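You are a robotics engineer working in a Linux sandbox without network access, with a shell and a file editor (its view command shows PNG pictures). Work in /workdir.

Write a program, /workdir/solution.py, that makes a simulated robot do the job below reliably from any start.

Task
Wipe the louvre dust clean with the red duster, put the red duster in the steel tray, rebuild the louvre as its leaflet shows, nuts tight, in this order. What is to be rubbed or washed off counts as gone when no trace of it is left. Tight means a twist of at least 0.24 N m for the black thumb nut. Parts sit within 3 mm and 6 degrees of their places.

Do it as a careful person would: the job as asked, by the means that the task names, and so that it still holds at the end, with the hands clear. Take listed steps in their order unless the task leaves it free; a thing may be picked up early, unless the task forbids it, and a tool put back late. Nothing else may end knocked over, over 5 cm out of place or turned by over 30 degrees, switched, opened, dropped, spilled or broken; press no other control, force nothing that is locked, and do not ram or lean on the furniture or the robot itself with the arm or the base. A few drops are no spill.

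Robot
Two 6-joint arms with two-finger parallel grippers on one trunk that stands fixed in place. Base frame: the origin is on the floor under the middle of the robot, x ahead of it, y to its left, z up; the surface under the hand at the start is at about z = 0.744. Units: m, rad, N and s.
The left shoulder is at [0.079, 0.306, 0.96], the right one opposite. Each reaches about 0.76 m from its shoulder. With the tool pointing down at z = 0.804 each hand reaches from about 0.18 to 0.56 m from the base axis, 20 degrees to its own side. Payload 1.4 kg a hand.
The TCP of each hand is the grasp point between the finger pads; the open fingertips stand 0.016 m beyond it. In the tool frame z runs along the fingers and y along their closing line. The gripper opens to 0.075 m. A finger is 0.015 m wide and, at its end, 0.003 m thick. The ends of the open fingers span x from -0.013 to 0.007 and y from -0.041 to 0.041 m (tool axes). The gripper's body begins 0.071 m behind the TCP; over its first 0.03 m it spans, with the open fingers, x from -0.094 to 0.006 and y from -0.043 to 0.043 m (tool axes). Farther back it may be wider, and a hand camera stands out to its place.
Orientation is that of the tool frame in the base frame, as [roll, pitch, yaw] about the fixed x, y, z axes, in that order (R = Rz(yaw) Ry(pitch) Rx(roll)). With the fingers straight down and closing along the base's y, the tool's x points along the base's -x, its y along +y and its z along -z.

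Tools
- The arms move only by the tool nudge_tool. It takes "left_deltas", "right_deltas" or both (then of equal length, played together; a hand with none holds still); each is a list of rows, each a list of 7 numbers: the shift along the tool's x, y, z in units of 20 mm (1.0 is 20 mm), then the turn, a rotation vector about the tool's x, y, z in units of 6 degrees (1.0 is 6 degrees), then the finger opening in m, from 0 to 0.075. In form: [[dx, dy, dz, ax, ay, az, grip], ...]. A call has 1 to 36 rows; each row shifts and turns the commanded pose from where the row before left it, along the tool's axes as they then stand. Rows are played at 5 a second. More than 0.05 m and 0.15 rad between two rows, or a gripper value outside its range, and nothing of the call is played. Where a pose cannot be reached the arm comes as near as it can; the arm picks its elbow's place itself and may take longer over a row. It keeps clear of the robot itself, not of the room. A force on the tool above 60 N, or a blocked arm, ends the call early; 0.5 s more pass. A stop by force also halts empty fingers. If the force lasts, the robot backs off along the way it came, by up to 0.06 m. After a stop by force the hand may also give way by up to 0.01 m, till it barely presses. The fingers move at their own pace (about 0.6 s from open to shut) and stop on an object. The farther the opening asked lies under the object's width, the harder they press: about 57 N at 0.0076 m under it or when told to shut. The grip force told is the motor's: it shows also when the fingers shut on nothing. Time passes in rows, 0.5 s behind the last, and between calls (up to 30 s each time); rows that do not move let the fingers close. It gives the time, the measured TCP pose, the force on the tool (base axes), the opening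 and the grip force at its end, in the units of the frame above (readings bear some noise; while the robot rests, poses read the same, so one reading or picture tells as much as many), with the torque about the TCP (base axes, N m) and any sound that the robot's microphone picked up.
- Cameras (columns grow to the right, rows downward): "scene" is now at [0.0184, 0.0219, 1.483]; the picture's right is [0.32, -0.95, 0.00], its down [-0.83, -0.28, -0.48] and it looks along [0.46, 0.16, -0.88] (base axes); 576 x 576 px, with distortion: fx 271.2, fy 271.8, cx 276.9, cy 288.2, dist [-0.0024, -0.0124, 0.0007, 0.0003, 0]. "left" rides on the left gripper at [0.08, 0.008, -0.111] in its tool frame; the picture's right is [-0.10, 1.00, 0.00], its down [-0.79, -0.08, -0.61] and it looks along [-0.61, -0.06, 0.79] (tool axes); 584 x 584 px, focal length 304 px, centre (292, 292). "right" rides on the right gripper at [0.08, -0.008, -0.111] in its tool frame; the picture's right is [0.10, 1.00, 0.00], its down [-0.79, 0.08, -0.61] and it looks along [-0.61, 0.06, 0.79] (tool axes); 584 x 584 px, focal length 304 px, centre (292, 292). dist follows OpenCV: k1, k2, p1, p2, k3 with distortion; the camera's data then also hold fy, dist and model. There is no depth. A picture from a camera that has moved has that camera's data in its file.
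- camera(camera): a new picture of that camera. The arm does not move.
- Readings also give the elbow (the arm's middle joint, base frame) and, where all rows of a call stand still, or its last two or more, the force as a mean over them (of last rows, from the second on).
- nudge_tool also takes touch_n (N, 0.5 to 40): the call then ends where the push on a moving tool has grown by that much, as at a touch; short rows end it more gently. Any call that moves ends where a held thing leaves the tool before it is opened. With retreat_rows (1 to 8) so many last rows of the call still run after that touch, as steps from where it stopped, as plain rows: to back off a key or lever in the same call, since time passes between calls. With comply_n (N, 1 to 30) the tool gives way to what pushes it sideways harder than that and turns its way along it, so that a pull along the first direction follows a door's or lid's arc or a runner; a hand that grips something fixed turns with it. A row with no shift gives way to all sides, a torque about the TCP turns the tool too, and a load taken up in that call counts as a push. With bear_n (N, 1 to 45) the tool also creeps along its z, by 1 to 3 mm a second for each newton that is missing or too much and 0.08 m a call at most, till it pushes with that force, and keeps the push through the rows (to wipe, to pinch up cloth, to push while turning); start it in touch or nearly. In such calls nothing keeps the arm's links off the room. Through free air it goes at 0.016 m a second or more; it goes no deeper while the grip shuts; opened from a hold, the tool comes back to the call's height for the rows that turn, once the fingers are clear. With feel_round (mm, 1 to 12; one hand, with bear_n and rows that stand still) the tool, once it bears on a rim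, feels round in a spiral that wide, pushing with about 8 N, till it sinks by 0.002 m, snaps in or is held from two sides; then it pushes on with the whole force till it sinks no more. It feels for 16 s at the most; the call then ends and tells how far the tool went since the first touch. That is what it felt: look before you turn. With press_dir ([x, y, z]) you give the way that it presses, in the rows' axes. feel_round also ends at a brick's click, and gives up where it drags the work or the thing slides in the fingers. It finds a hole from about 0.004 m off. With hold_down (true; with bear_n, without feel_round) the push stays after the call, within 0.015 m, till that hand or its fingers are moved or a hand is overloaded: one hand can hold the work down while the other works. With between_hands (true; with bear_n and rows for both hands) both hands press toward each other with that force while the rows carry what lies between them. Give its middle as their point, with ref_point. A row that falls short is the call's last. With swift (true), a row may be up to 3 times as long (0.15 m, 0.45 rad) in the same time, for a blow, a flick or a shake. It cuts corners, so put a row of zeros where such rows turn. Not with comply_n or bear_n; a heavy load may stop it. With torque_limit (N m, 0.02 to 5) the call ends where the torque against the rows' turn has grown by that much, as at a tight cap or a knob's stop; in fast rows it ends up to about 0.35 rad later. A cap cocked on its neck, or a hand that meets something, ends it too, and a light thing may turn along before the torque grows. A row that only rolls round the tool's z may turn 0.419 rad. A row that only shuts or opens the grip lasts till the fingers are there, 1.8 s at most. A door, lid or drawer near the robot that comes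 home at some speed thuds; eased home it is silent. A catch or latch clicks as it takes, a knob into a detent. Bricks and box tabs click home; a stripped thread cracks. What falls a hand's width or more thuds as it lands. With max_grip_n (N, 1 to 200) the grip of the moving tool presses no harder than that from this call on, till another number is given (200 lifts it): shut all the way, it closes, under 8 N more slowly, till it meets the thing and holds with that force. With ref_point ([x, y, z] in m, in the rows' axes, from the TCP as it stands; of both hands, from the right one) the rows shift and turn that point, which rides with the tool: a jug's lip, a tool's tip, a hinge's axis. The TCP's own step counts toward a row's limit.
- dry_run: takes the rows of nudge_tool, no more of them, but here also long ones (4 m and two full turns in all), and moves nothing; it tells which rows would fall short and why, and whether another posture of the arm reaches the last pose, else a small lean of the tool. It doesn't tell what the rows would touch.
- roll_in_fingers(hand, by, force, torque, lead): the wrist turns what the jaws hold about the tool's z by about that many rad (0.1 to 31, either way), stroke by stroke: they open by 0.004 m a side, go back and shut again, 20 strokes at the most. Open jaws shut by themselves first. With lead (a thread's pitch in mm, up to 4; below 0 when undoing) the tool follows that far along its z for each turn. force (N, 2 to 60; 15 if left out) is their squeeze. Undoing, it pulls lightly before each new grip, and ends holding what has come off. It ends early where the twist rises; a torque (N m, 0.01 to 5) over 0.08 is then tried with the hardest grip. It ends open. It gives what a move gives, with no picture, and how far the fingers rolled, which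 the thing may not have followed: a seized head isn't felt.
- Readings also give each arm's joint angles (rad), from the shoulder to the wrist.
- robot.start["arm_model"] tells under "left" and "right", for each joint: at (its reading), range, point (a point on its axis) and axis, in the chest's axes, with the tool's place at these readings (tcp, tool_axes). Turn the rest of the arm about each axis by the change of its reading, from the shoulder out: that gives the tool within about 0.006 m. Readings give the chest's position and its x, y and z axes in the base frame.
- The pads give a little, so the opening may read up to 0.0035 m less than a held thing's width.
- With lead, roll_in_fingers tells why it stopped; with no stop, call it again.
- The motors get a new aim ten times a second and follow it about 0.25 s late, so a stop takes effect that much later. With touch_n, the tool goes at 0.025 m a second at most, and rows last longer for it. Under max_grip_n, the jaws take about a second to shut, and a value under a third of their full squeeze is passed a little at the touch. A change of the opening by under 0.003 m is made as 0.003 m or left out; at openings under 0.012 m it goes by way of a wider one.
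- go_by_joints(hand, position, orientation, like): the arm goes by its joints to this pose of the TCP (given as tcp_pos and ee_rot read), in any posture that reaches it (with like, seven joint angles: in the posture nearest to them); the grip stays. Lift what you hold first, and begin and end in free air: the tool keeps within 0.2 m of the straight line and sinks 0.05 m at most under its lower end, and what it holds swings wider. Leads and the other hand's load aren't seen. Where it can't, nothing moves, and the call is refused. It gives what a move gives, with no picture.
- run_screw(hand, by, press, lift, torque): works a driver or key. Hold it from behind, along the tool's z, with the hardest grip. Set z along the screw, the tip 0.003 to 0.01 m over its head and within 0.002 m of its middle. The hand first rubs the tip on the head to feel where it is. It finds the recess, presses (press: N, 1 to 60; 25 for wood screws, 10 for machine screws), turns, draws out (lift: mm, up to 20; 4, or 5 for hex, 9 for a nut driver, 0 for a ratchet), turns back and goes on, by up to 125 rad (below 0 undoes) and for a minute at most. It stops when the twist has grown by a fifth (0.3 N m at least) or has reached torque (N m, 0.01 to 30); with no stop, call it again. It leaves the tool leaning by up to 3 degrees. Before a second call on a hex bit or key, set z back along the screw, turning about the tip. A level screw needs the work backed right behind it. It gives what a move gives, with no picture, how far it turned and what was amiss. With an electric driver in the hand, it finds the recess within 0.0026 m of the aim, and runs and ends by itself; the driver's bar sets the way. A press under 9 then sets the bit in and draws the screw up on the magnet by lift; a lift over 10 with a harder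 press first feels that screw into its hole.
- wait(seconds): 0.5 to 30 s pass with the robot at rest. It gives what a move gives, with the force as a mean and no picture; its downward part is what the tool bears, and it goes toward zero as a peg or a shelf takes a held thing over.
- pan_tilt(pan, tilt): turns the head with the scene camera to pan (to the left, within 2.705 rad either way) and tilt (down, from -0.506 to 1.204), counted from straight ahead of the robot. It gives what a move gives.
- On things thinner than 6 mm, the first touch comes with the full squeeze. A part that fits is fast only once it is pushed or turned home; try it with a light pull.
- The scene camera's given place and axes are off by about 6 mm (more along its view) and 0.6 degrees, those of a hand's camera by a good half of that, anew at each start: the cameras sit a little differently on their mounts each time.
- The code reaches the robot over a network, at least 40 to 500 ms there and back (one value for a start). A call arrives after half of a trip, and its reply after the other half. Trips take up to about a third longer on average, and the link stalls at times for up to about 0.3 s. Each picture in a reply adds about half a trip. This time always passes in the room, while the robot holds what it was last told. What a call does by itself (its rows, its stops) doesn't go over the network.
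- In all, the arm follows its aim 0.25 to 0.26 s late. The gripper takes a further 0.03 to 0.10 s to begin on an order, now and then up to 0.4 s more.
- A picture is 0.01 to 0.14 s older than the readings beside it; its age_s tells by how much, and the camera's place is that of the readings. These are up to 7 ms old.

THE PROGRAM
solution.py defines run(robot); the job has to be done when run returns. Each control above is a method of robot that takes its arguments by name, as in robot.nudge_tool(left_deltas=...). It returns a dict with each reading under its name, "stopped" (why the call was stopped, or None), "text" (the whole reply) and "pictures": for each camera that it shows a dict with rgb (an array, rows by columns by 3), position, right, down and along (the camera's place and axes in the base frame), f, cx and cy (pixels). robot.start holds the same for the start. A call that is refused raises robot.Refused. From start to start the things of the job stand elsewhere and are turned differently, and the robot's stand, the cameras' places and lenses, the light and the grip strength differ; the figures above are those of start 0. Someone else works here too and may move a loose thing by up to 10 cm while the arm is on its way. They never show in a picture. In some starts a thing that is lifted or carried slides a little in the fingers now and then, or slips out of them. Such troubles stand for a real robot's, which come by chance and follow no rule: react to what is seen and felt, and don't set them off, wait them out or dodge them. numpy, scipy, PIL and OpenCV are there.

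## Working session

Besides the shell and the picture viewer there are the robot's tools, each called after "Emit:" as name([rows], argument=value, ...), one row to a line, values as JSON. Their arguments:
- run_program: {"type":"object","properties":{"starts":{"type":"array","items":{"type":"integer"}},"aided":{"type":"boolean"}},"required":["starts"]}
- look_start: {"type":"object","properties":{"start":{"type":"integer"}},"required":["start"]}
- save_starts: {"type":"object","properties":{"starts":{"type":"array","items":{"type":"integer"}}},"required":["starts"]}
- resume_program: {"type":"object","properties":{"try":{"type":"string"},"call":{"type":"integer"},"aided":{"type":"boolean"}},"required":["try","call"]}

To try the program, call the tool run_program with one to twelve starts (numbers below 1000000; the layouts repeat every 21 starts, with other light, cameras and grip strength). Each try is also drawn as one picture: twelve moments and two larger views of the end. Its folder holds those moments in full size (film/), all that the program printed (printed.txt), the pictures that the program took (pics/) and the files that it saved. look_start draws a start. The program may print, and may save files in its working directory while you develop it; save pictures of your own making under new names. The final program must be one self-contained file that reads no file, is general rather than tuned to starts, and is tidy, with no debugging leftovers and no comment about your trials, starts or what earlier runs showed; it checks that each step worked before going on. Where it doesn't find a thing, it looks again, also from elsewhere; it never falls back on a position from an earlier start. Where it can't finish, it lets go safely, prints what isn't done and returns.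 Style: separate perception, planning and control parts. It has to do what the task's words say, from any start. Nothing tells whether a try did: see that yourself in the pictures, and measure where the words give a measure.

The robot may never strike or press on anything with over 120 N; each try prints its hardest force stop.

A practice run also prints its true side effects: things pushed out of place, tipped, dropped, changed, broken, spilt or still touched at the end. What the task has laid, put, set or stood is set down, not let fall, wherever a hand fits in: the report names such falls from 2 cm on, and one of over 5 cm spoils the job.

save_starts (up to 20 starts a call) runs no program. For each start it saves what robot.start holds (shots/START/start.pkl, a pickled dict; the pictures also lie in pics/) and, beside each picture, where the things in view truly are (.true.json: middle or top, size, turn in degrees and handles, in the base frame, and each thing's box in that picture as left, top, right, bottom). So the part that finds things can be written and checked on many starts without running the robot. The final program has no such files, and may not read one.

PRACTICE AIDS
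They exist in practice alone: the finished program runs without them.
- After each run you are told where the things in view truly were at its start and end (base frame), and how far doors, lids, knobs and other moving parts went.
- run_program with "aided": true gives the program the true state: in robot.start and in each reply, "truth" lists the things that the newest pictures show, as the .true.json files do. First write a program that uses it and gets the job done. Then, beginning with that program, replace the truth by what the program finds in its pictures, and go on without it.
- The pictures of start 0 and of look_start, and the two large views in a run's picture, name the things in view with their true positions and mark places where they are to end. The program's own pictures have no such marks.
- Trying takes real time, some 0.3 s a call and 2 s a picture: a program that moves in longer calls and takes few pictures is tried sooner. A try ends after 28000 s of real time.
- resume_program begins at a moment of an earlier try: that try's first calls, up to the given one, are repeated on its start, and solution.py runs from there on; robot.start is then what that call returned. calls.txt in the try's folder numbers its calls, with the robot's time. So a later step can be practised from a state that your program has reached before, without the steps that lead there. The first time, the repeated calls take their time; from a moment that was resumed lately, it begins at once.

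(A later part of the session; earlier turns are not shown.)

```bash
cd /workdir && cp -r runs/020* keep/ && du -sh keep && echo 'print=lambda *a,_p=print,**k:_p(*a,**k) if k else LOG("PRINT",str(a[0])[:90])' >> dev/log.py
sed -i 's/STOPPED|//; s/t=t.replace(.TROUBLE .,.!.)\[:110\]/t=re.sub(r"the (\\w+) arm stopped.*held thing left.*","LEFT TOOL",t.replace("TROUBLE ","!")).replace("the ","").replace("does not go into its seat","nogo").replace("is not seen down in its seat","unseen").replace("no hand can get at","nohand").replace("thumb ","").replace("trim ","").replace("fitting ","").replace("and tightening ","")[:60]/' sm && ./sm 020 | sed 's/<[0-9]* TEXT[^>]*>//g; s/  */ /g'
```

```text
951M	keep
020_start1 parts@0 off@21 tray@43 opening@52 <82 SLID nut [2 -2 2] tilt 1 h 30> v1@90 <120 caught False> <120 !vane nogo> v2@141 v3@171 v4@195 v5@223 v6@247 <256 SLID vane [2 0 3] tilt 0 h 46> v7@273 <284 SLID vane [1 -1 4] tilt 0 h 23> v8@299 <309 SLID vane [1 -1 3] tilt 0 h 45> v9@328 <338 SLID vane [2 0 3] tilt 1 h 49> bar@353 <367 SLID bar [-3 1 0] tilt 1 h 30> strip@389 <398 SLID strip [-4 -1 -2] tilt 1 h 52> <402 SLID strip [4 -0 -1] tilt 2 h 46> <413 SLID strip [-3 1 2] tilt 1 h 7> strip@423 <432 SLID strip [-5 1 -2] tilt 1 h 55> n1@463 <511 !LEFT TOOL> n2@547 <556 SLID nut [-2 2 -3] tilt 1 h 61> <574 SLID nut [1 -3 2] tilt 1 h 25> <579 caught False> <579 !nut nogo> <599 caught False> <599 !nut nogo> <650 !nut has not come down tight> <676 !LEFT TOOL> finish@676 <678 SKIPPED nut 2> n3@678 <711 caught False> <711 !nut nogo> <733 caught False> <733 !nut nogo> <752 caught False> <752 !nut nogo> <770 caught False> <770 !nut nogo> finish@770 <780 SKIPPED nut 3> n4@780 finish@838 <839 END t 1906.5 real 2078 left 0> 

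020_start10 parts@0 off@5 tray@55 opening@65 <80 SLID nut [2 -3 1] tilt 0 h -8> v1@106 <119 SLID vane [-1 -2 -3] tilt 4 h 36> <134 caught True> v2@145 v3@169 <185 SLID vane [-2 -1 -4] tilt 5 h 34> v4@202 <224 SLID vane [-0 -2 3] tilt 1 h 10> v5@239 v6@272 <288 SLID vane [2 1 -4] tilt 5 h 35> v7@311 v8@347 <360 SLID vane [3 2 -1] tilt 0 h 35> v9@371 bar@405 <405 !nohand tie bar> finish@410 <410 SKIPPED tie bar> strip@410 <419 SLID strip [-4 -1 -0] tilt 3 h 55> <423 SLID strip [4 -2 1] tilt 2 h 46> <433 SLID strip [-1 -1 5] tilt 4 h 18> strip@446 <455 SLID strip [-6 1 1] tilt 1 h 53> n1@486 <518 caught True> <547 !LEFT TOOL> n2@572 <581 SLID nut [-3 2 1] tilt 1 h 61> <602 caught True> n3@652 <705 !LEFT TOOL> finish@736 <738 SKIPPED nut 3> n4@738 <786 !LEFT TOOL> finish@810 <812 END t 2029.8 real 2223 left 1> 

020_start12 parts@0 off@5 <24 !fingers did not get duster> <26 !nohand duster> finish@28 <28 SKIPPED wiping dust off> tray@28 <29 !nohand duster> finish@32 <32 SKIPPED putting duster in tray> opening@32 <72 SLID nut [-2 -3 -2] tilt 0 h 30> v1@80 v2@117 v3@152 v4@176 v5@202 <215 SLID vane [1 2 -4] tilt 5 h 33> v6@230 <232 MOVED vane [-36 -249] by [11 -5 -1] 19> <232 MOVED vane [-33 -275] by [7 -5 -1] 20> <241 SLID vane [6 -4 -4] tilt 1 h 49> <245 SLID vane [-11 5 5] tilt 0 h 32> <264 caught False> <264 !vane nogo> <266 SLID vane [3 0 -1] tilt 0 h 49> <270 SLID vane [1 -4 -0] tilt 1 h 34> <288 !vane unseen> <302 SLID vane [-6 2 5] tilt 1 h 34> <309 SLID vane [-2 0 -3] tilt 9 h 15> <317 caught False> <317 !vane nogo> <320 SLID vane [3 -1 -3] tilt 10 h 50> <321 SLID vane [0 1 4] tilt 3 h 29> v7@344 <361 SLID vane [-2 3 0] tilt 0 h 22> v8@377 <386 SLID vane [4 -3 -3] tilt 1 h 48> <390 SLID vane [-8 5 2] tilt 0 h 32> <408 !vane unseen> <435 SLID vane [-0 -1 -3] tilt 8 h 16>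 <439 caught True> <440 SLID vane [3 1 4] tilt 0 h 0> <450 !vane unseen> <474 SLID vane [-0 -0 -4] tilt 11 h 16> <478 caught True> <489 !vane unseen> <519 SLID vane [3 -3 0] tilt 7 h 8> <520 SLID vane [-2 4 -0] tilt 6 h 9> <521 caught True> <522 SLID vane [2 -2 5] tilt 0 h -6> <532 !vane unseen> finish@532 <534 SKIPPED vane 8> v9@534 <554 SLID vane [0 -2 -3] tilt 9 h 17> <563 caught True> <564 SLID vane [2 0 4] tilt 0 h 0> bar@574 <585 SLID bar [0 -1 5] tilt 1 h 48> <599 SLID bar [3 -3 -0] tilt 1 h 30> <615 !tie bar unseen> strip@651 <666 SLID strip [2 0 -4] tilt 3 h 44> <671 SLID strip [-0 1 4] tilt 2 h 29> <675 SLID strip [0 -1 5] tilt 5 h 16> <680 SLID strip [0 2 -3] tilt 0 h 9> strip@687 <710 SLID strip [-0 -0 4] tilt 0 h 6> n1@720 n2@791 <791 !nohand nut> finish@795 <795 SKIPPED nut 2> n3@795 <805 SLID nut [4 1 1] tilt 1 h 65> <844 !LEFT TOOL> finish@865 <867 SKIPPED nut 3> n4@867 <896 caught True> <926 !LEFT TOOL> finish@955 <957 END t 1982.8 real 1833 left 1> 

020_start13 parts@0 off@5 tray@39 opening@48 v1@50 <77 SLID vane [-3 -2 1] tilt 0 h 15> v2@96 v3@126 v4@152 <167 SLID vane [-3 -1 -3] tilt 3 h 31> v5@180 v6@207 <207 !nohand vane> finish@208 <209 SKIPPED vane 6> v7@209 <210 !nohand vane> finish@210 <210 SKIPPED vane 7> v8@210 <211 !nohand vane> finish@211 <211 SKIPPED vane 8> v9@211 <212 !nohand vane> finish@212 <212 SKIPPED vane 9> bar@212 <253 !tie bar unseen> strip@317 <327 LOST strip 0.0 [42 447 34]> <327 !LEFT TOOL> <338 SLID strip [-7 1 1] tilt 1 h 59> <343 SLID strip [3 -3 -1] tilt 0 h 49> strip@367 <376 SLID strip [-8 1 2] tilt 1 h 57> n1@401 <410 SLID nut [-4 3 3] tilt 0 h 59> n2@473 <528 !LEFT TOOL> n3@564 <574 SLID nut [-7 5 4] tilt 1 h 65> n4@622 <625 drag left 3.69 [368.6 253.4 -12.6] yaw -118.9 tilt 0.0 roll> <635 drag left 3.56 [365.6 253.5 -12.7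] yaw -118.9 tilt 0.0 roll> <645 drag left 3.56 [363.2 254.6 -12.9] yaw -118.8 tilt 0.0 roll> <655 !nut does not come to hand> <656 !nohand nut> <661 drag left 3.4 [360.4 250.3 -11.2] yaw -119.2 tilt 0.0 roll 5> <671 drag left 3.25 [358.6 254.5 -11.4] yaw -118.9 tilt 0.0 roll> <681 drag left 3.23 [356.6 254.7 -11.7] yaw -118.9 tilt 0.0 roll> <691 !nut does not come to hand> <695 drag left 3.23 [356.5 255.2 -11.7] yaw -118.9 tilt 0.0 roll> <705 drag left 3.18 [352.7 254.7 -11 ] yaw 81.5 tilt 0.0 roll -55> <715 drag left 3.05 [349.1 253.4 -11 ] yaw 81.3 tilt 0.0 roll -55> <725 !nut does not come to hand> finish@725 <727 END t 1643.2 real 1963 left 1> 

020_start2 parts@0 off@5 tray@33 opening@43 v1@45 <55 SLID vane [-1 1 -5] tilt 7 h 49> v2@76 v3@105 <133 caught True> v4@144 v5@170 <179 SLID vane [-0 -1 -4] tilt 4 h 50> <196 caught True> v6@207 v7@234 v8@263 v9@293 bar@323 <332 LOST tie bar 0.0 [181 -4 71]> <332 !LEFT TOOL> <342 !fingers did not get tie bar> finish@368 <371 SKIPPED tie bar> strip@371 strip@413 <439 SLID strip [0 -2 -3] tilt 0 h 8> n1@446 <505 !LEFT TOOL> finish@527 <529 SKIPPED nut 1> n2@529 n3@592 <653 !nut has not come down tight> <660 !LEFT TOOL> n4@685 finish@749 <750 END t 1595.2 real 1760 left 0> 

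020_start3 parts@0 off@5 tray@39 opening@48 v1@86 v2@110 v3@140 v4@168 <186 SLID vane [4 0 0] tilt 0 h -15> v5@194 v6@223 v7@247 v8@273 v9@299 <312 SLID vane [-0 3 2] tilt 0 h 34> bar@325 <354 SLID bar [1 3 -2] tilt 2 h 23> <366 SLID bar [-1 -4 2] tilt 1 h 11> <369 SLID bar [1 4 -1] tilt 1 h 12> strip@378 <404 SLID strip [3 0 0] tilt 1 h 26> <418 caught False> <418 !strip nogo> <447 caught False> <447 !strip nogo> strip@476 <490 SLID strip [3 0 -2] tilt 1 h 48> <505 SLID strip [0 -1 7] tilt 4 h 10> <506 SLID strip [-0 1 -4] tilt 0 h 4> n1@515 <571 !LEFT TOOL> finish@592 <594 SKIPPED nut 1> n2@594 <642 !LEFT TOOL> <694 !nut has not come down tight> <717 !LEFT TOOL> finish@743 <745 SKIPPED nut 2> n3@745 <760 SLID nut [0 -2 -3] tilt 1 h 50> n4@807 <812 drag left 1.53 [227.4 349.6 -9.6] yaw 63.6 tilt 30.0 roll -3> <824 drag left 1.61 [227.7 353.3 -9.1] yaw 63.8 tilt 30.0 roll -3> <833 !nut is not where it was seen> <839 drag left 1.65 [233.4 348.3 -9.3] yaw 83.6 tilt 30.0 roll -3> <848 !nut is not where it was seen> <856 drag left 1.81 [231.1 356 -11.1] yaw 61.4 tilt 32.8 roll -32> <869 SLID nut [3 -3 -4] tilt 0 h 67> <914 !LEFT TOOL> finish@931 <933 END t 2231.8 real 2321 left 1> 

020_start4 parts@0 off@5 tray@35 opening@44 v1@46 <66 SLID vane [2 3 -1] tilt 1 h 49> v2@83 v3@107 v4@136 v5@166 v6@195 v7@220 v8@250 <274 !vane unseen> <291 SLID vane [1 -2 4] tilt 5 h 20> <296 SLID vane [0 1 3] tilt 9 h 11> <303 caught True> <305 SLID vane [-2 -1 -4] tilt 0 h 2> v9@314 bar@338 <347 SLID bar [-2 -2 5] tilt 0 h 49> <359 SLID bar [3 2 1] tilt 1 h 9> strip@370 <385 SLID strip [1 -2 4] tilt 0 h 6> <397 LOST strip 0.0 [84 1 61]> <397 !LEFT TOOL> <413 SLID strip [1 0 4] tilt 0 h 6> strip@448 <470 !no strip is to be found> finish@536 <537 SKIPPED near strip> n1@537 <596 MOVED strip [50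 -14] by [1 -6 -0] 0> <607 !LEFT TOOL> n2@627 <648 SLID nut [1 -2 -3] tilt 0 h 47> <686 !LEFT TOOL> finish@709 <711 SKIPPED nut 2> n3@711 <714 drag left 1.46 [134.1 563.6 -10 ] yaw 5.0 tilt 30.0 roll 30.> <732 SLID nut [0 -4 -0] tilt 1 h 50> <750 caught False> <750 !nut nogo> <778 !nut unseen> <781 drag left 1.75 [175.3 184.8 -10.1] yaw -69.6 tilt 30.0 roll> <791 drag left 1.86 [174.4 185.5 -9.8] yaw -69.5 tilt 30.0 roll 3> <801 drag left 1.65 [176.5 182.1 -10.3] yaw -69.8 tilt 30.0 roll> <811 !nut does not come to hand> <815 drag left 1.65 [176.9 181 -10.3] yaw -69.9 tilt 30.0 roll 30> <825 drag left 1.65 [176.5 180.6 -10.2] yaw -69.9 tilt 30.0 roll> <835 drag left 1.65 [179.3 179.8 -10 ] yaw -69.9 tilt 30.0 roll 3> <845 !nut does not come to hand> finish@845 <847 SKIPPED nut 3> n4@847 <850 drag left 1.65 [176.6 178.7 -10.2] yaw -70.1 tilt 30.0 roll> <860 drag left 1.65 [176.9 178.8 -10 ] yaw -70.0 tilt 30.0 roll 3> <870 drag left 1.65 [177.1 178.3 -10.2] yaw -70.1 tilt 30.0 roll> <880 !nut does not come to hand> <884 drag left 1.65 [178.7 178 -10 ] yaw -70.1 tilt 30.0 roll 30.> <894 drag left 1.65 [179.1 177.3 -10.2] yaw -70.1 tilt 30.0 roll> <904 drag left 1.65 [180.4 177.4 -10 ] yaw -70.1 tilt 30.0 roll 3> <914 !nut does not come to hand> <918 drag left 1.66 [182.7 175.9 -10 ] yaw -70.2 tilt 30.0 roll 3> <928 drag left 1.66 [183.3 174.6 -10.2] yaw -70.3 tilt 30.0 roll> <938 drag left 1.75 [186.3 174 -10.1] yaw -70.2 tilt 30.0 roll 30> <948 !nut does not come to hand> <952 drag left 1.81 [186.9 173 -10.2] yaw -70.3 tilt 30.0 roll 30> <962 drag left 1.89 [187.5 172 -10.2] yaw -70.4 tilt 30.0 roll 30> <972 drag left 1.97 [188.1 172.4 -9.8] yaw -70.3 tilt 30.0 roll 3> <982 !nut does not come to hand> finish@982 <984 END t 1998.7 real 2096 left 1> 

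020_start5 parts@0 off@19 <37 ROUTE GAP -2.6> tray@43 opening@52 v1@90 <104 SLID vane [1 -2 -3] tilt 0 h 36> v2@115 <122 MOVED vane [11 282] by [-0 -6 -1] 19> <122 MOVED vane [10 256] by [1 -6 -1] 19> <128 SLID vane [1 -2 -3] tilt 1 h 34> v3@143 <156 SLID vane [2 -2 -3] tilt 0 h 36> v4@171 v5@197 v6@223 <232 SLID vane [1 0 4] tilt 1 h 48> <249 caught False> <249 !vane nogo> <266 caught False> <266 !vane nogo> v7@283 <300 SLID vane [2 1 3] tilt 1 h 11> v8@313 <326 SLID vane [2 2 2] tilt 0 h 35> v9@341 <357 SLID vane [2 2 2] tilt 0 h 15> bar@371 <380 SLID bar [0 9 4] tilt 1 h 73> strip@404 <413 SLID strip [1 -2 -4] tilt 1 h 54> strip@438 <438 !nohand strip> finish@450 <451 SKIPPED near strip> n1@451 n2@509 <538 caught False> <538 !nut nogo> n3@588 n4@656 <665 SLID nut [-1 0 -6] tilt 1 h 67> finish@716 <717 END t 1478.6 real 1599 left 0> 

020_start6 parts@0 off@5 tray@39 opening@48 <77 SLID nut [-4 0 -0] tilt 0 h 29> v1@86 v2@125 v3@153 v4@179 v5@204 v6@228 v7@259 v8@289 <320 caught False> <320 !vane nogo> <330 SLID vane [2 -3 -0] tilt 1 h 16> v9@340 bar@364 <375 SLID bar [-3 -3 2] tilt 1 h 51> strip@398 <409 SLID strip [-3 -0 2] tilt 1 h 58> <412 SLID strip [3 -3 -1] tilt 1 h 39> <428 SLID strip [-3 1 -3] tilt 1 h 30> <429 caught False> <429 !strip nogo> strip@454 <466 SLID strip [-5 1 2] tilt 1 h 55> <487 caught False> <487 !strip nogo> <493 SLID strip [2 -3 -1] tilt 1 h 44> <514 SLID strip [-1 0 -3] tilt 0 h 6> n1@521 <547 caught False> <547 !nut nogo> n2@599 n3@662 <671 SLID nut [4 -1 1] tilt 0 h 62> n4@724 <727 drag right 1.06 [249.9 28.3 -7.8] yaw 64.4 tilt 23.9 roll -2> <730 MOVED nut [258 31] by [-6 5 -0] 0> <737 drag right 1.12 [250 34.3 -7.8] yaw 85.2 tilt 23.9 roll -23.> <740 MOVED nut [254 37] by [6 3 2] 9> <753 drag right 1.34 [256.5 36.9 -8.8] yaw 83.3 tilt 27.0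 roll -2> <757 !nut does not come to hand> <767 SLID nut [2 3 2] tilt 89 h 66> <788 caught True> <793 ROUTE GAP 1.7> <799 !nut unseen> <799 !nohand nut> finish@806 <807 END t 1739.1 real 2085 left 1> 

020_start7 parts@0 off@21 tray@56 opening@65 v1@85 <85 !nohand vane> finish@85 <86 SKIPPED vane 1> v2@86 <86 !nohand vane> v3@114 <132 SLID vane [-4 1 -1] tilt 1 h 15> v4@147 v5@172 <187 SLID vane [-4 1 -1] tilt 0 h 16> v6@201 <203 !nohand vane> finish@203 <203 SKIPPED vane 6> v7@203 <203 !nohand vane> finish@204 <204 SKIPPED vane 7> v8@204 <204 !nohand vane> finish@205 <205 SKIPPED vane 8> v9@205 <205 !nohand vane> finish@206 <206 SKIPPED vane 9> bar@206 strip@238 <269 SLID strip [3 -0 -2] tilt 4 h 23> <271 caught False> <271 !strip nogo> <291 caught False> <291 !strip nogo> <318 caught False> <318 !strip nogo> <342 caught False> <342 !strip nogo> finish@342 <349 MOVED strip [62 470] by [-7 3 2] 4> <352 SKIPPED far strip> strip@352 <366 SLID strip [2 0 3] tilt 10 h 58> <383 SLID strip [-1 0 -3] tilt 0 h 6> n1@390 n2@456 <465 SLID nut [1 1 4] tilt 1 h 72> <485 SLID nut [1 -3 -2] tilt 1 h 25> <485 caught False> <485 !nut nogo> <540 !nut has not come down tight> <561 !LEFT TOOL> n3@590 <618 caught False> <618 !nut nogo> <637 caught False> <637 !nut nogo> <683 !LEFT TOOL> n4@707 finish@785 <786 END t 1979.2 real 1997 left 0> 

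020_start8 parts@0 off@5 tray@33 opening@42 <71 SLID nut [1 -0 6] tilt 0 h 29> v1@80 v2@108 v3@132 v4@157 v5@181 v6@205 <215 SLID vane [1 0 4] tilt 1 h 50> v7@235 <246 SLID vane [1 -0 3] tilt 0 h 46> v8@264 <278 SLID vane [1 2 3] tilt 0 h 15> v9@294 <303 SLID vane [0 -1 4] tilt 0 h 51> bar@320 <341 SLID bar [-1 -3 2] tilt 2 h 45> <352 SLID bar [0 1 -6] tilt 4 h 25> <356 SLID bar [1 -1 4] tilt 1 h 7> strip@366 <376 SLID strip [-1 -2 -3] tilt 1 h 53> <392 SLID strip [1 -2 7] tilt 4 h 10> <395 SLID strip [-1 -1 -4] tilt 0 h 4> strip@402 <412 SLID strip [-2 1 -2] tilt 1 h 56> <439 caught False> <439 !strip nogo> <456 caught False> <456 !strip nogo> <508 caught False> <508 !strip nogo> finish@508 <510 SLID strip [3 -2 4] tilt 1 h 39> <518 SKIPPED near strip> n1@518 n2@575 <584 SLID nut [-1 1 -8] tilt 1 h 62> <637 !nut has not come down tight> n3@660 <712 !LEFT TOOL> finish@736 <738 SKIPPED nut 3> n4@738 <788 !LEFT TOOL> finish@820 <821 END t 1889.5 real 1897 left 0> 

020_start9 parts@0 off@5 tray@39 opening@48 <59 SLID nut [-0 3 -3] tilt 1 h 30> v1@68 v2@97 v3@122 v4@148 v5@172 v6@198 v7@224 v8@254 <265 SLID vane [0 1 -4] tilt 4 h 45> v9@288 bar@316 <339 SLID bar [-2 -2 -5] tilt 4 h 57> strip@361 <375 SLID strip [4 -1 1] tilt 1 h 49> strip@392 <405 SLID strip [5 -1 -1] tilt 1 h 58> n1@444 <451 !fingers did not get nut> <505 !LEFT TOOL> finish@523 <525 SKIPPED nut 1> n2@525 n3@581 <604 REFUSED go_by_joints it found no way there; nothing moved> <604 !a move was refused: it found no way there; nothing moved> <686 !nut has not come down tight> <704 SLID nut [-0 -2 3] tilt 0 h 51> <762 !nut has not come down tight> <781 !LEFT TOOL> finish@781 <783 SKIPPED nut 3> n4@783 <797 !nut is not where it was seen> <807 !nohand nut> <824 !nut is not where it was seen> <834 !nohand nut> finish@834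 <835 END t 2044.3 real 2022 left 1> 
```

```bash
cd /workdir && ./lg 020_start2 446 700 | cut -c1-230 | grep -v "TEXT\|stock\|seen\|TROUBLE"; sed -n '490,506p' runs/020_start2/calls.txt | cut -c1-200
```

```text
446 sits True ['true' ([-87.5 2 2.0] 0)]
446 == fitting and tightening nut 1 t 742.0 real 1060
449 grasp left 0.33 [170.9 191.7 -16.7] yaw 15.0 tilt 15.0 roll 0.0 -> [83.8 147.6 25.1] yaw 15.0 tilt 15.0 roll 0.0 |[-0.9 -0.8 -0.6] 1.8
454 fingers 0.0227 30.2
459 held fit 26/28/44 [0 0 0 0.3 0.1 0] ['true' ([113.5 505.1 -30.0] 0)] mine [86.8 150.1 36.9 15.2]
465  poise [0.3 0.1 0.8 -0.5] |[0.7 0.3 1] 1.5 |[0.8 0.5 3.1] 2.1
475 sits True ['true' ([113.5 505.1 -30.0] 0)] |[-0.4 -0.3 -0.6] 1.7
505 STOPPED nudge_tool stopped in row 23 (left hand): the held thing left the tool; the commanded pose is now the measured one {'swift': True 'max_grip_n': 20}
512 STOPPED nudge_tool stopped in row 17 (left hand): the held thing left the tool; the commanded pose is now the measured one {'swift': True 'max_grip_n': 20}
520 STOPPED nudge_tool stopped in row 23 (left hand): the held thing left the tool; the commanded pose is now the measured one {'swift': True 'max_grip_n': 20}
527 STOPPED nudge_tool stopped in row 17 (left hand): the held thing left the tool; the commanded pose is now the measured one {'swift': True 'max_grip_n': 20}
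527 == finish t 961.8 real 1238 |[-3.4 -0.8 -1.3] -1.7
529 SKIPPED fitting and tightening nut 1
529 == fitting and tightening nut 2 t 968.2 real 1241
532 grasp left 0.42 [-65.1 521.9 -16.4] yaw 60.0 tilt 25.0 roll 0.0 -> [82.6 -145.9 25] yaw -30.0 tilt 25.0 roll 0.0 |[-1.5 -1.2 0.3] 1.3
536 fingers 0.0221 30.9
541 held fit 29/29/44 [0 -0.1 0 0.7 -0.1 0.3] ['true' ([113.5 505.1 -30.0] 0)] mine [86 -146.9 36.2 -29.6]
550  poise [0.1 -0.8 0.4 -0.1] |[1.6 -1 7.7] 3.8 |[2 0.6 2.1] 0.5 |[1.8 0.2 3.1] 1.8
562 sits True ['true' ([113.5 505.1 -30.0] 0)] |[-0.5 -1.3 0.5] 0.7
586 driven True left 160 0 tilt -0.0 roll 0.0 [0.09 0.08 0.05 0.11 0.06 0.01 0.05 0.07 0.04 0.1 0.02 0.06 0.23 -0.07 ('T' False 0.01) 0.06 0.12 0.12 0.06 0.04 0.07 0.06 0.06 0.09 0.04 0.04 0.05 0.07 0.05 0.08 0.05 0.26 -0.03 ('T'
592 sits True ['true' ([113.5 505.1 -30.0] 0)]
592 == fitting and tightening nut 3 t 1140.3 real 1385
595 grasp left 0.56 [215.2 224.2 -16.1] yaw 0.0 tilt 30.0 roll 0.0 -> [-92.1 145.5 24.9] yaw 30.0 tilt 30.0 roll 0.0 |[-0.8 0.2 -1.2] 1.7
599 fingers 0.0221 29.5
604 held fit 30/30/44 [0 0.1 0 0.4 0.1 -0.3] ['true' ([113.5 505.1 -30.0] 0)] mine [-87.5 146.9 36.3 29.8]
610  poise [-0.1 -0.4 -0.5 0.2] |[-0.2 0.6 1] 6.5 |[-0.1 0.3 2.9] 8.0
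620 sits True ['true' ([113.5 505.1 -30.0] 0)] |[-0.7 -1 -0.7] 1.1
647 driven False left 160 0 tilt -0.0 roll 0.0 [0.08 0.07 0.07 0.07 0.05 0.07 -0.02 0.08 0.05 0.08 0.05 0.05 0.08 0.11 0.17 0.04 0.08 0.07 0.12 0.09]
653 sits True ['true' ([113.5 505.1 -30.0] 0)]
660 STOPPED nudge_tool stopped in row 24 (left hand): the held thing left the tool; the commanded pose is now the measured one {'swift': True 'max_grip_n': 20}
679 driven True left 160 0 tilt -0.0 roll 0.0 [0.16 0.16 0.13 0.15 0.14 0.18 -0.01 ('T' True 0.57)]
685 sits True ['true' ([113.5 505.1 -30.0] 0)]
685 == fitting and tightening nut 4 t 1418.9 real 1614
688 grasp left 1.37 [108.8 500.8 -17] yaw 45.0 tilt 40.0 roll 0.0 -> [-92.3 -143.2 24.1] yaw -45.0 tilt 40.0 roll 0.0 |[0.5 0 3.1] 0.7 |[0.9 0 3] 0.9
693  MOVED nut [113 515] by [2 0 0] 0
693 fingers 0.0222 30.9
698 held fit 30/33/44 [0 -0.2 0 1.9 0.1 0.8] ['true' ([-87.7 -147.7 38.0] 0)] mine [-86.5 -149.3 38.6 -44.9]
490 858.1 s nudge_tool
491 865.2 s nudge_tool
492 872.6 s nudge_tool
493 880.0 s nudge_tool
494 883.4 s nudge_tool
495 884.7 s nudge_tool
496 885.9 s nudge_tool
497 887.1 s nudge_tool
498 888.3 s nudge_tool
499 889.5 s nudge_tool
500 890.7 s nudge_tool
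501 891.9 s nudge_tool
502 893.1 s nudge_tool
503 899.6 s nudge_tool
504 906.5 s nudge_tool
505 913.2 s nudge_tool
506 915.1 s nudge_tool
```

```bash
cd /workdir && for s in 2 5 6 8; do grep -h driven runs/020_start$s/log.txt | sed "s/, /,/g; s/0\.//g; s/'T',//g; s/roll.*0 \[/[/; s/  */ /g" | cut -c1-330; done; grep -h driven runs/019_start0/log.txt | sed "s/, /,/g; s/0\.//g; s/'T',//g"; cat > film <<'E'
#!/usr/bin/env python
"""film run: lists"""
E
rm film; ls runs/020_start2/film
```

```text
[586] driven True left 160 0 tilt -0 [09,08,05,11,06,01,05,07,04,1,02,06,23,-07,(False,01),06,12,12,06,04,07,06,06,09,04,04,05,07,05,08,05,26,-03,(True,56)]
[647] driven False left 160 0 tilt -0 [08,07,07,07,05,07,-02,08,05,08,05,05,08,11,17,04,08,07,12,09]
[679] driven True left 160 0 tilt -0 [16,16,13,15,14,18,-01,(True,57)]
[743] driven True left 165 0 tilt -0 [04,07,03,05,08,06,08,01,06,06,04,02,09,3,-01,(True,48)]
[503] driven True left 160 0 tilt -0 [0,1,-01,03,06,02,06,06,03,04,05,08,09,22,-03,(True,54)]
[582] driven True left 160 0 tilt -0 [04,04,09,06,04,03,03,07,05,09,05,05,02,36,04,(True,67)]
[650] driven True left 160 0 tilt -0 [05,03,-02,02,06,02,06,03,03,04,07,03,07,34,-02,(True,62)]
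[710] driven True left 165 0 tilt -0 [01,06,04,03,01,03,04,05,03,-01,08,05,07,26,0,(True,55)]
[593] driven True left 140 0 tilt 20 [06,06,06,07,04,09,07,07,03,05,06,08,09,09,07,13,22,-05,(True,61)]
[656] driven True right 160 0 tilt -0 [04,06,03,03,05,01,05,05,03,09,03,04,07,42,-01,(True,54)]
[718] driven True right 165 0 tilt -0 [07,07,04,06,05,03,06,09,07,05,03,05,23,-04,(True,52)]
[569] driven True left 160 .0 tilt 5.0 [09,01,03,06,08,08,06,05,07,03,02,06,02,03,11,19,-08,(True,47)]
[631] driven False left 160 0 tilt 10 [08,05,08,03,07,06,01,08,08,-02,07,05,07,15,13,11,17,1,15,11]
[654] driven True left 160 0 tilt 10 [13,17,19,-04,(True,5)]
[814] driven True left 165 0 tilt -0 [05,06,04,09,08,06,02,0,08,04,0,07,03,08,07,06,08,12,16,07,05,06,11,05,06,06,04,05,07,06,06,04,01,31,08,(True,54)]
[568] driven True left 160 0 tilt -0 roll 0 [11,05,08,1,0,06,04,06,-01,04,08,02,03,33,01,(True,6)]
[622] driven True left 160 0 tilt -0 roll 0 [04,07,07,09,05,06,05,04,08,09,07,04,06,29,02,(True,52)]
[676] driven True left 160 0 tilt -0 roll 0 [07,05,04,05,05,05,04,05,07,04,05,06,07,39,07,(True,56)]
[726] driven True left 160 0 tilt -0 roll 0 [02,04,02,08,03,07,08,04,07,07,07,05,02,36,-05,(True,54)]
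00_0s.png
01_46s.png
02_99s.png
03_158s.png
04_252s.png
05_389s.png
06_595s.png
07_701s.png
08_873s.png
09_1083s.png
10_1341s.png
11_1595s.png
```

```bash
cd /workdir && python - <<'E'
import sys;sys.path.insert(0,'dev')
from ed import *
cut('85','    def stroke(self','class Wiper' if 0 else '\n\n# =====','''    def stroke(self, start, end, force):
        """Opens, goes round to the start, shuts and turns to the end. Tells whether the nut held back."""
        back, forth = np.r_[self.yaw, self.sweep(self.yaw, start)], np.r_[start, self.sweep(start, end)]
        joints = self.arm.led(self.turning.tools(np.r_[back, forth]))
        joints[0] = self.arm.aimed_joints
        grips = np.r_[np.full(len(back), Turning.OPENING), np.zeros(len(forth))]
        slipped = not self.arm.play(joints, grips, may_stop=True, swift=True, max_grip_n=force)
        self.yaw = min(forth, key=lambda yaw: norm(self.arm.miss(self.turning.tools(yaw))[:3]))
        return slipped or self.arm.moment[2] > self.SEATED

    def tighten(self):
        """Turns on in small steps with a firm grip. Tells whether the nut stood the twist that makes it tight."""
        start = min(self.turning.first, (self.turning.first + self.turning.last) / 2 + 0.35)
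        self.stroke(start, start, self.TIGHTENING_GRIP)
        for _ in range(7):
            yaws = np.linspace(self.yaw, self.yaw - 0.11, 4)[1:]
            self.arm.play(self.arm.led(self.turning.tools(yaws)), may_stop=True)
            self.yaw = yaws[-1]
            if self.arm.moment[2] > self.TIGHT:
                return True
        return False

    def run_down(self):
        first, last = self.turning.first, self.turning.last
        strokes = range(int(9 * 2 * np.pi / (first - last)))
        tight = any(self.stroke(first, last, self.RUNNING_GRIP) and self.tighten() for _ in strokes) or self.tighten()
        self.arm.play([self.arm.q, self.arm.q], [self.arm.grip, Turning.OPENING], may_stop=True)
        self.arm.glide(raised(self.arm.tool, 0.04), Turning.OPENING, step=0.008)
        return tight
''')
sub('85',('= 20, 40','= 20, 50'),('= 0.17, 0.45','= 0.14, 0.45'))
sub('dev/job.py',("_TW.append(round(float(r),2))","_TW.append('S' if s.arm.stopped else round(float(s.arm.moment[2])*100))"),("('T',r,float(s.arm.moment[2]))","'T%d'%round(s.arm.moment[2]*100)"),("[-20:],_TW)","[-20:],*_TW)"))
E
cd dev; cat > why.py <<'E'
"""why.py run n PART: why no grasp"""
from dv import *
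A=sys.argv
for run,n,P in zip(A[1::3],A[2::3],A[3::3]):
  j=state(run,n);room=j.room;P=eval(P);print(run,'table',room.table,'roots',[(place_of(a.calibration.root)*1000).round() for a in j.workplace.arms],'yaw',round(yaw_of(j.workplace.base)/DEG))
  for t in sorted(room.all_of(P),key=lambda t:-t.place[1,3])[:2]:
    print(' thing',(place_of(t.place)*1000).round(),round(yaw_of(t.place)/DEG));g=GRIPS[P]
    for arm in j.workplace.arms:
        tools=np.concatenate([((t.place@g.turns)[:,None]@g.holds(r)).reshape(-1,4,4) for r in g.rolls]);c=arm.calibration
        sl=c.kinematics.slack(c.rough_joints(np.stack([tools,raised(tools,HOVER)]))).min(0);W=[t]+room.idle_arm
        cl=np.array([room.clearance(raised(tools,h),g.opening,W,table=False) for h in(0,HOVER)]);ok=sl>.03
        if not ok.any(): print('  ',arm.name,'unreachable',sl.max().round(2));continue
        b=np.where(ok,cl.min(0),-9).argmax();T=raised(tools[b],HOVER*cl[:,b].argmin());f,bo=Hand.skin(g.opening);pts=apply(T,np.vstack([f,bo]))
        bl=min(room.blocks(W),key=lambda B:B.distance(pts).min())
        print('  ',arm.name,ok.sum(),'best gap',(cl[:,b]*1000).round(1),'slack',sl[b].round(2),'at',(place_of(tools[b])*1000).round(),'dist',norm((place_of(T)-place_of(c.root))[:2]).round(3),'block',(place_of(bl.middle)*1000).round(),(bl.half*2000).round(),(np.vstack([f,bo])[bl.distance(pts).argmin()]*1000).round())
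E
python why.py 020_start13 207 VANE 020_start7 85 VANE 020_start10 405 BAR 020_start5 438 STRIP 020_start12 791 NUT | sed 's/  */ /g; s/\. / /g'
```

```text
020_start13 table [-0.16 0.55 -0.62 0.61] roots [array([-343., 359., 184.]), array([-257., -235., 186.])] yaw 8
 thing [ -54 -230 -3.] -2
 left unreachable -0.8
 right 20 best gap [-5.4 28.9] slack 0.62 at [ -55 -230 -6.] dist 0.202 block [-330 58 100.] [230 830 40.] [ 113 -22 -118.]
 thing [ -54 -256 -3.] -2
 left unreachable -1.05
 right 20 best gap [-8.6 27.4] slack 0.63 at [ -54 -256 -6.] dist 0.204 block [-330 58 100.] [230 830 40.] [ 113 -22 -118.]
020_start7 table [-0.16 0.56 -0.62 0.61] roots [array([-207., 312., 176.]), array([-343., -273., 178.])] yaw -13
 thing [-40 208 -2.] 3
 left 25 best gap [-5.1 34.5] slack 0.55 at [-40 208 -5.] dist 0.197 block [-304 26 92.] [230 830 40.] [ 113 -22 -118.]
 right 10 best gap [ -6.9 -19.6] slack 0.51 at [-74 207 -7.] dist 0.549 block [-304 26 92.] [230 830 40.] [ 80 -22 -111.]
 thing [ -13 -225 -3.] 12
 left unreachable -0.59
 right 27 best gap [ 5.9 40.3] slack 0.63 at [ -41 -231 -6.] dist 0.305 block [ -7 -251 -33.] [128 58 7.] [ -1 -11 18.]
020_start10 table [-0.16 0.55 -0.62 0.61] roots [array([-379., 30., 175.]), array([-238., -553., 177.])] yaw 14
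 thing [222 83 -20.] 91
 left unreachable -0.28
 right unreachable -0.52
020_start5 table [-0.16 0.56 -0.62 0.61] roots [array([-255., -3., 176.]), array([-401., -585., 168.])] yaw -14
 thing [ 48 480 -17.] -14
 left unreachable -0.25
 right unreachable -6.06
020_start12 table [-0.16 0.55 -0.62 0.61] roots [array([-348., 312., 181.]), array([-463., -277., 185.])] yaw -11
 thing [105 526 -23.] 0
 left 105 best gap [20.7 20.7] slack 0.35 at [105 523 -16.] dist 0.5 block [ 57 469 -31.] [200 60 9.] [ 6 23 3.]
 right unreachable -3.4
 thing [157 296 -23.] 0
 left 91 best gap [56.4 64 ] slack 0.12 at [158 297 -16.] dist 0.506 block [ 59 253 -27.] [14 58 18.] [-36 -27 -18.]
 right unreachable -2.06
```

```bash
cd /workdir && for s in 1 2 3 4 5 6 7 8 9 12 13; do echo "== $s"; python - <<E
import re
L=open('runs/020_start$s/log.txt').read();a=L.index('fitting the tie bar t');b=L.index('fitting the far trim strip t')
o=''
for l in L[a:b].split('\n')[1:-1]:
    n,t=l.split('] ',1);t=re.sub(r' +',' ',t).replace('[ ','[').replace(' ]',']').replace('. ',' ').replace('.]',']').replace(',','').replace("'true' ",'')
    if t.startswith(('pic','stock','TEXT','STOPPED',' SLID',' MOVED','PRINT')): continue
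    if t.startswith('grasp'): t='\n'+n[1:]+' '+t.split('->')[0][6:]
    o+=' '+re.sub(r'(fit \d+/\d+)/\d+ \[\S+ \S+ \S+',r'\1 [',t).replace(' press ','|').replace('TROUBLE the','!')
print(o[1:900])
E
done
```

```text
== 1

356 left 2.38 [195.5 -73.3 -14.6] yaw 86.9 tilt 9.9 roll -9.0  |[1.1 0 1.5] 1.1 fingers 0.0092 60.0 held fit 39/44 [ -0.8 0.3 -0.1] [([-1.2 16.1 19.0] 1)] mine [-1.7 13.1 18.4 -90.1]  poise [-0.1 -1.4 -0.5 -0.8] |[-0.3 -0.9 6.3] 5.9 |[0.8 -0.8 1.4] 0.2  seen [-0.2 2.3]  seen [-0.1 1.2] sits True [([0.1 2.5 0.0] 0)]
== 2

326 left 1.18 [191.7 51.1 -15.3] yaw -64.2 tilt 20.0 roll 0.0  |[-0.3 1.8 -1.7] 0.3 fingers 0.0091 51.5  LOST tie bar 0.0 [181 -4 71] ! left arm stopped: stopped in row 3 (left hand): the held thing left the tool; the commanded pose is now the measured one fingers 0.012 0.1 
338 left 3.42 [236.2 77.8 -13.7] yaw -72.5 tilt 9.5 roll 18.0  |[-1.1 1.3 0.6] 1.0 fingers 0.0158 52.2 ! fingers did not get the tie bar fingers 0.0278 0.0 |[-0.2 0.2 -0.2] -0.9 
351 left 3.42 [237.2 75.6 -13.6] yaw -72.7 tilt 9.5 roll 18.0  |[-1.1 -1.6 0.2] 0.1 fingers 0.0158 51.6 ! fingers did not get the tie bar fingers 0.0278 0.1 |[-1.3 0.4 -2.6] -1.3 
364 left 3.42 [235.6 75.2 -13.2] yaw -72.8 tilt 9.5 roll 18.0  |[-0.2 -1.2 0.4] -0.4 fingers 0.0158 51.9 ! fingers did not get the tie bar === CHECKPOINT finish t 618.7 real 957 fingers 0.0277 0.0 |[-1.8 -1.7 -4] -1.9 SKIPPED fitting the tie bar
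== 3

339 right 1.27 [185.1 -162.8 -15.5] yaw 82.8 tilt 35.0 roll 0.0  |[-1.2 -1.2 -3.1] 2.0 |[0.7 -0.6 1.7] -0.4 fingers 0.009 55.8 held fit 47/66 [ 0.2 -0 0.5] [([0.9 -19.3 13.0] 1)] mine [-0.2 -6.6 14.2 90]  poise [-0.1 -0.5 -0.7 -2.5] |[3.3 5.1 9.4] 5.0 |[2.2 4.6 9.3] 2.8 |[1.8 4.4 9.1] 2.3 |[2.8 8.2 9.3] 5.8  seen [0.2 0.9]  seen [0.1 1.4] sits True [([0.3 -0.0 0.0] 0)]
== 4

341 right 3.23 [224.1 -130 -13.3] yaw 104.1 tilt 9.5 roll -18.0  |[-0.7 0 -0.2] 1.7 fingers 0.0093 51.9 held fit 37/43 [ -0.4 0.7 0.4] [([-0.4 -17.8 19.0] 1)] mine [-1.2 -18.1 18.4 89.7]  poise [-0.1 -1 -1.2 -2.6] |[-0.6 -0.5 7.6] 6.3 |[0.6 0.7 2.1] 1.4  seen [0.1 1.3]  seen [0.1 0.8] sits True [([0.7 1.8 0.0] 0)]
== 5

374 left 1.91 [267.5 12.5 -13.8] yaw -91.7 tilt -0.0 roll 0.0  |[-0.2 0.2 -0.8] 1.2 fingers 0.0095 54.0 held fit 35/43 [ 0.1 -0.5 0.2] [([-0.6 -11.9 20.0] 1)] mine [-0.9 -12.4 19.4 90]  poise [0.2 -1 0.3 -1.1] |[-1.2 -0.1 6.8] 10.0 |[-0.4 0.6 0.8] 1.1  seen [0.1 0.4]  seen [0.2 2.5] sits True [([-0.4 1.4 0.0] 0)]
== 6

367 right 1.25 [186.7 -80.2 -15.3] yaw 84.6 tilt 20.0 roll 0.0  |[0.5 0.4 3.2] 1.7 |[-0.2 -0.4 0.5] 0.9 fingers 0.0094 51.0 held fit 53/54 [ -0.1 0.5 -0.3] [([-1.2 -17.7 18.0] 0)] mine [-1.9 -16.6 17.9 89.7]  poise [0.1 -1.3 -1.2 -1.5] |[0.4 2.3 3.7] 2.1 |[-0.1 1.4 1.6] 3.1  seen [0.5 1.1]  seen [0.3 1.4] sits True [([0.5 0.7 0.0] 0)]
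== 7

209 left 0.46 [265.7 104.2 -14.5] yaw -97.3 tilt 10.0 roll 0.0  |[-0.5 0.5 -0.1] 1.2 fingers 0.0092 56.7 held fit 39/50 [ 0.5 -0.1 -0.3] [([-1.0 18.8 14.0] 1)] mine [-2 16.8 16.2 -89.9]  poise [-0.2 -0.4 -0.1 -2.2] |[1.1 -3.3 5.1] 6.4 |[1.2 -0.8 3.3] 1.4  seen [-0 1.6]  seen [0.1 1.4] sits True [([1.1 0.9 0.0] 0)]
== 8

334 right 1.41 [211.9 -131.9 -16.1] yaw 75.1 tilt 40.0 roll 0.0  |[-0.1 0.1 -0.2] 1.1 fingers 0.0093 58.8 held fit 36/56 [ -0.1 -0.1 -0.3] [([-0.5 -18.9 14.0] 1)] mine [-0.5 -19.6 14.9 89.8]  poise [0.1 0.6 -0.2 0.6] |[0.6 0.7 6.1] 3.2 |[1 0.9 3] 1.2  seen [0.1 1.5]  seen [-0 0.5] sits True [([0.6 2.9 1.0] 0)]
== 9

331 left 1.03 [211.2 -84.9 -14] yaw 71.8 tilt 10.0 roll 0.0  |[-4.2 0.6 -2.5] 0.3 |[-1.3 -0.2 -1.9] -0.3 fingers 0.009 59.7 held fit 39/48 [ -2.3 0 -0.6] [([-1.7 15.9 13.0] 3)] mine [-1.7 12.9 18 -90]  poise [0.2 -1.2 -1.1 -0.8] |[-0.6 -2.8 2.2] 2.8  seen [0.1 1.7]  seen [-0.2 2.2] sits True [([0.7 -0.4 0.0] 0)]
== 12

578 left 2.12 [211.6 150.5 -14.4] yaw -75.2 tilt 34.5 roll 9.0  |[-0.6 1.5 -1.1] 4.4 fingers 0.009 57.4 held fit 30/55 [ 0.9 -0.4 0.2] [([-0.7 17.9 17.0] 1)] mine [-1.3 13.7 17.6 -89.9]  poise [-0.1 -2.8 -0.2 -1.6] |[1 -4 5] 2.3 |[1.1 -4.7 4.3] 4.2 |[1.1 -3.6 3.9] 2.6 |[0.5 -4.1 2.8] 2.7  seen [-1.5 5.6]  seen [-0.9 5.2] sits False [([-0.2 -0.5 3.0] 2)] ! tie bar is not seen down in its seat 
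618 left 0.33 [0.4 72.6 17.3] yaw -90.1 tilt 11.1 roll 0.3  |[-1.6 1.6 -0.9] 1.3 fingers 0.009 57.3 held fit 31/44 [ 0.5 -0.2 -0.1] [([-2.7 13.2 13.0] 0)] mine [-3 11 15.7 -90.2]  poise [0.1 -2.2 1.7 -0.6] |[-1.1 0.5 9.4] 5.4 |[-0.6 -1.5 2.6] 1.0  seen [0.1 2.4]  seen [-0 1.7] sits True [([-0.1 0.5 0.0] 0)]
== 13

217 right 0.46 [217.9 -95 -13.1] yaw 89.2 tilt 5.0 roll 0.0  |[-3.8 -1.6 -2.2] 0.3 |[-0.6 -0.9 0.1] -1.0 fingers 0.0091 51.1 held fit 41/46 [ -0 0.1 -0.3] [([-1.7 -14.5 17.0] 1)] mine [-2.4 -15.9 17.8 89.8]  poise [-0.1 -1.1 -0.7 -1] |[1.3 -0.2 7.6] 7.5 |[1.6 -0.2 7] 8.0 |[1.4 0.3 7] 6.3 |[1.6 1.3 7] 7.9  seen [1.1 6.8]  seen [0.4 2.9] sits False [([2.0 2.2 4.0] 1)] ! tie bar is not seen down in its seat 
256 right 0.34 [2 -72.3 19.5] yaw 90.5 tilt 4.1 roll -0.4  |[-0.6 0.5 -0.8] 1.5 fingers 0.0091 51.3 held fit 37/43 [ 0.2 0.2 -0.2] [([-2.1 -11.6 17.0] 1)] mine [-3.6 -13.1 18 90.1]  poise [0.1 0.2 -0.3 -0.5] |[0.8 0.2 6.9] 7.5 |[1.6 1 6.7] 10.3 |[2 1.9 6.8] 6.7 |[2.1 1.8 7] 6.9  seen [1 8]  seen [0.5 2] sits False [([3.0 2.3 4.0] 1)] ! tie bar is not seen down in its seat 
291 right 0.34 [2.3 -72.3 19.5] yaw 90.3 tilt 4.2 roll -0.4  |[-1.6 -1.1 -0.9] 1.5 fingers 0.0091 50.6 held fit 3
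```

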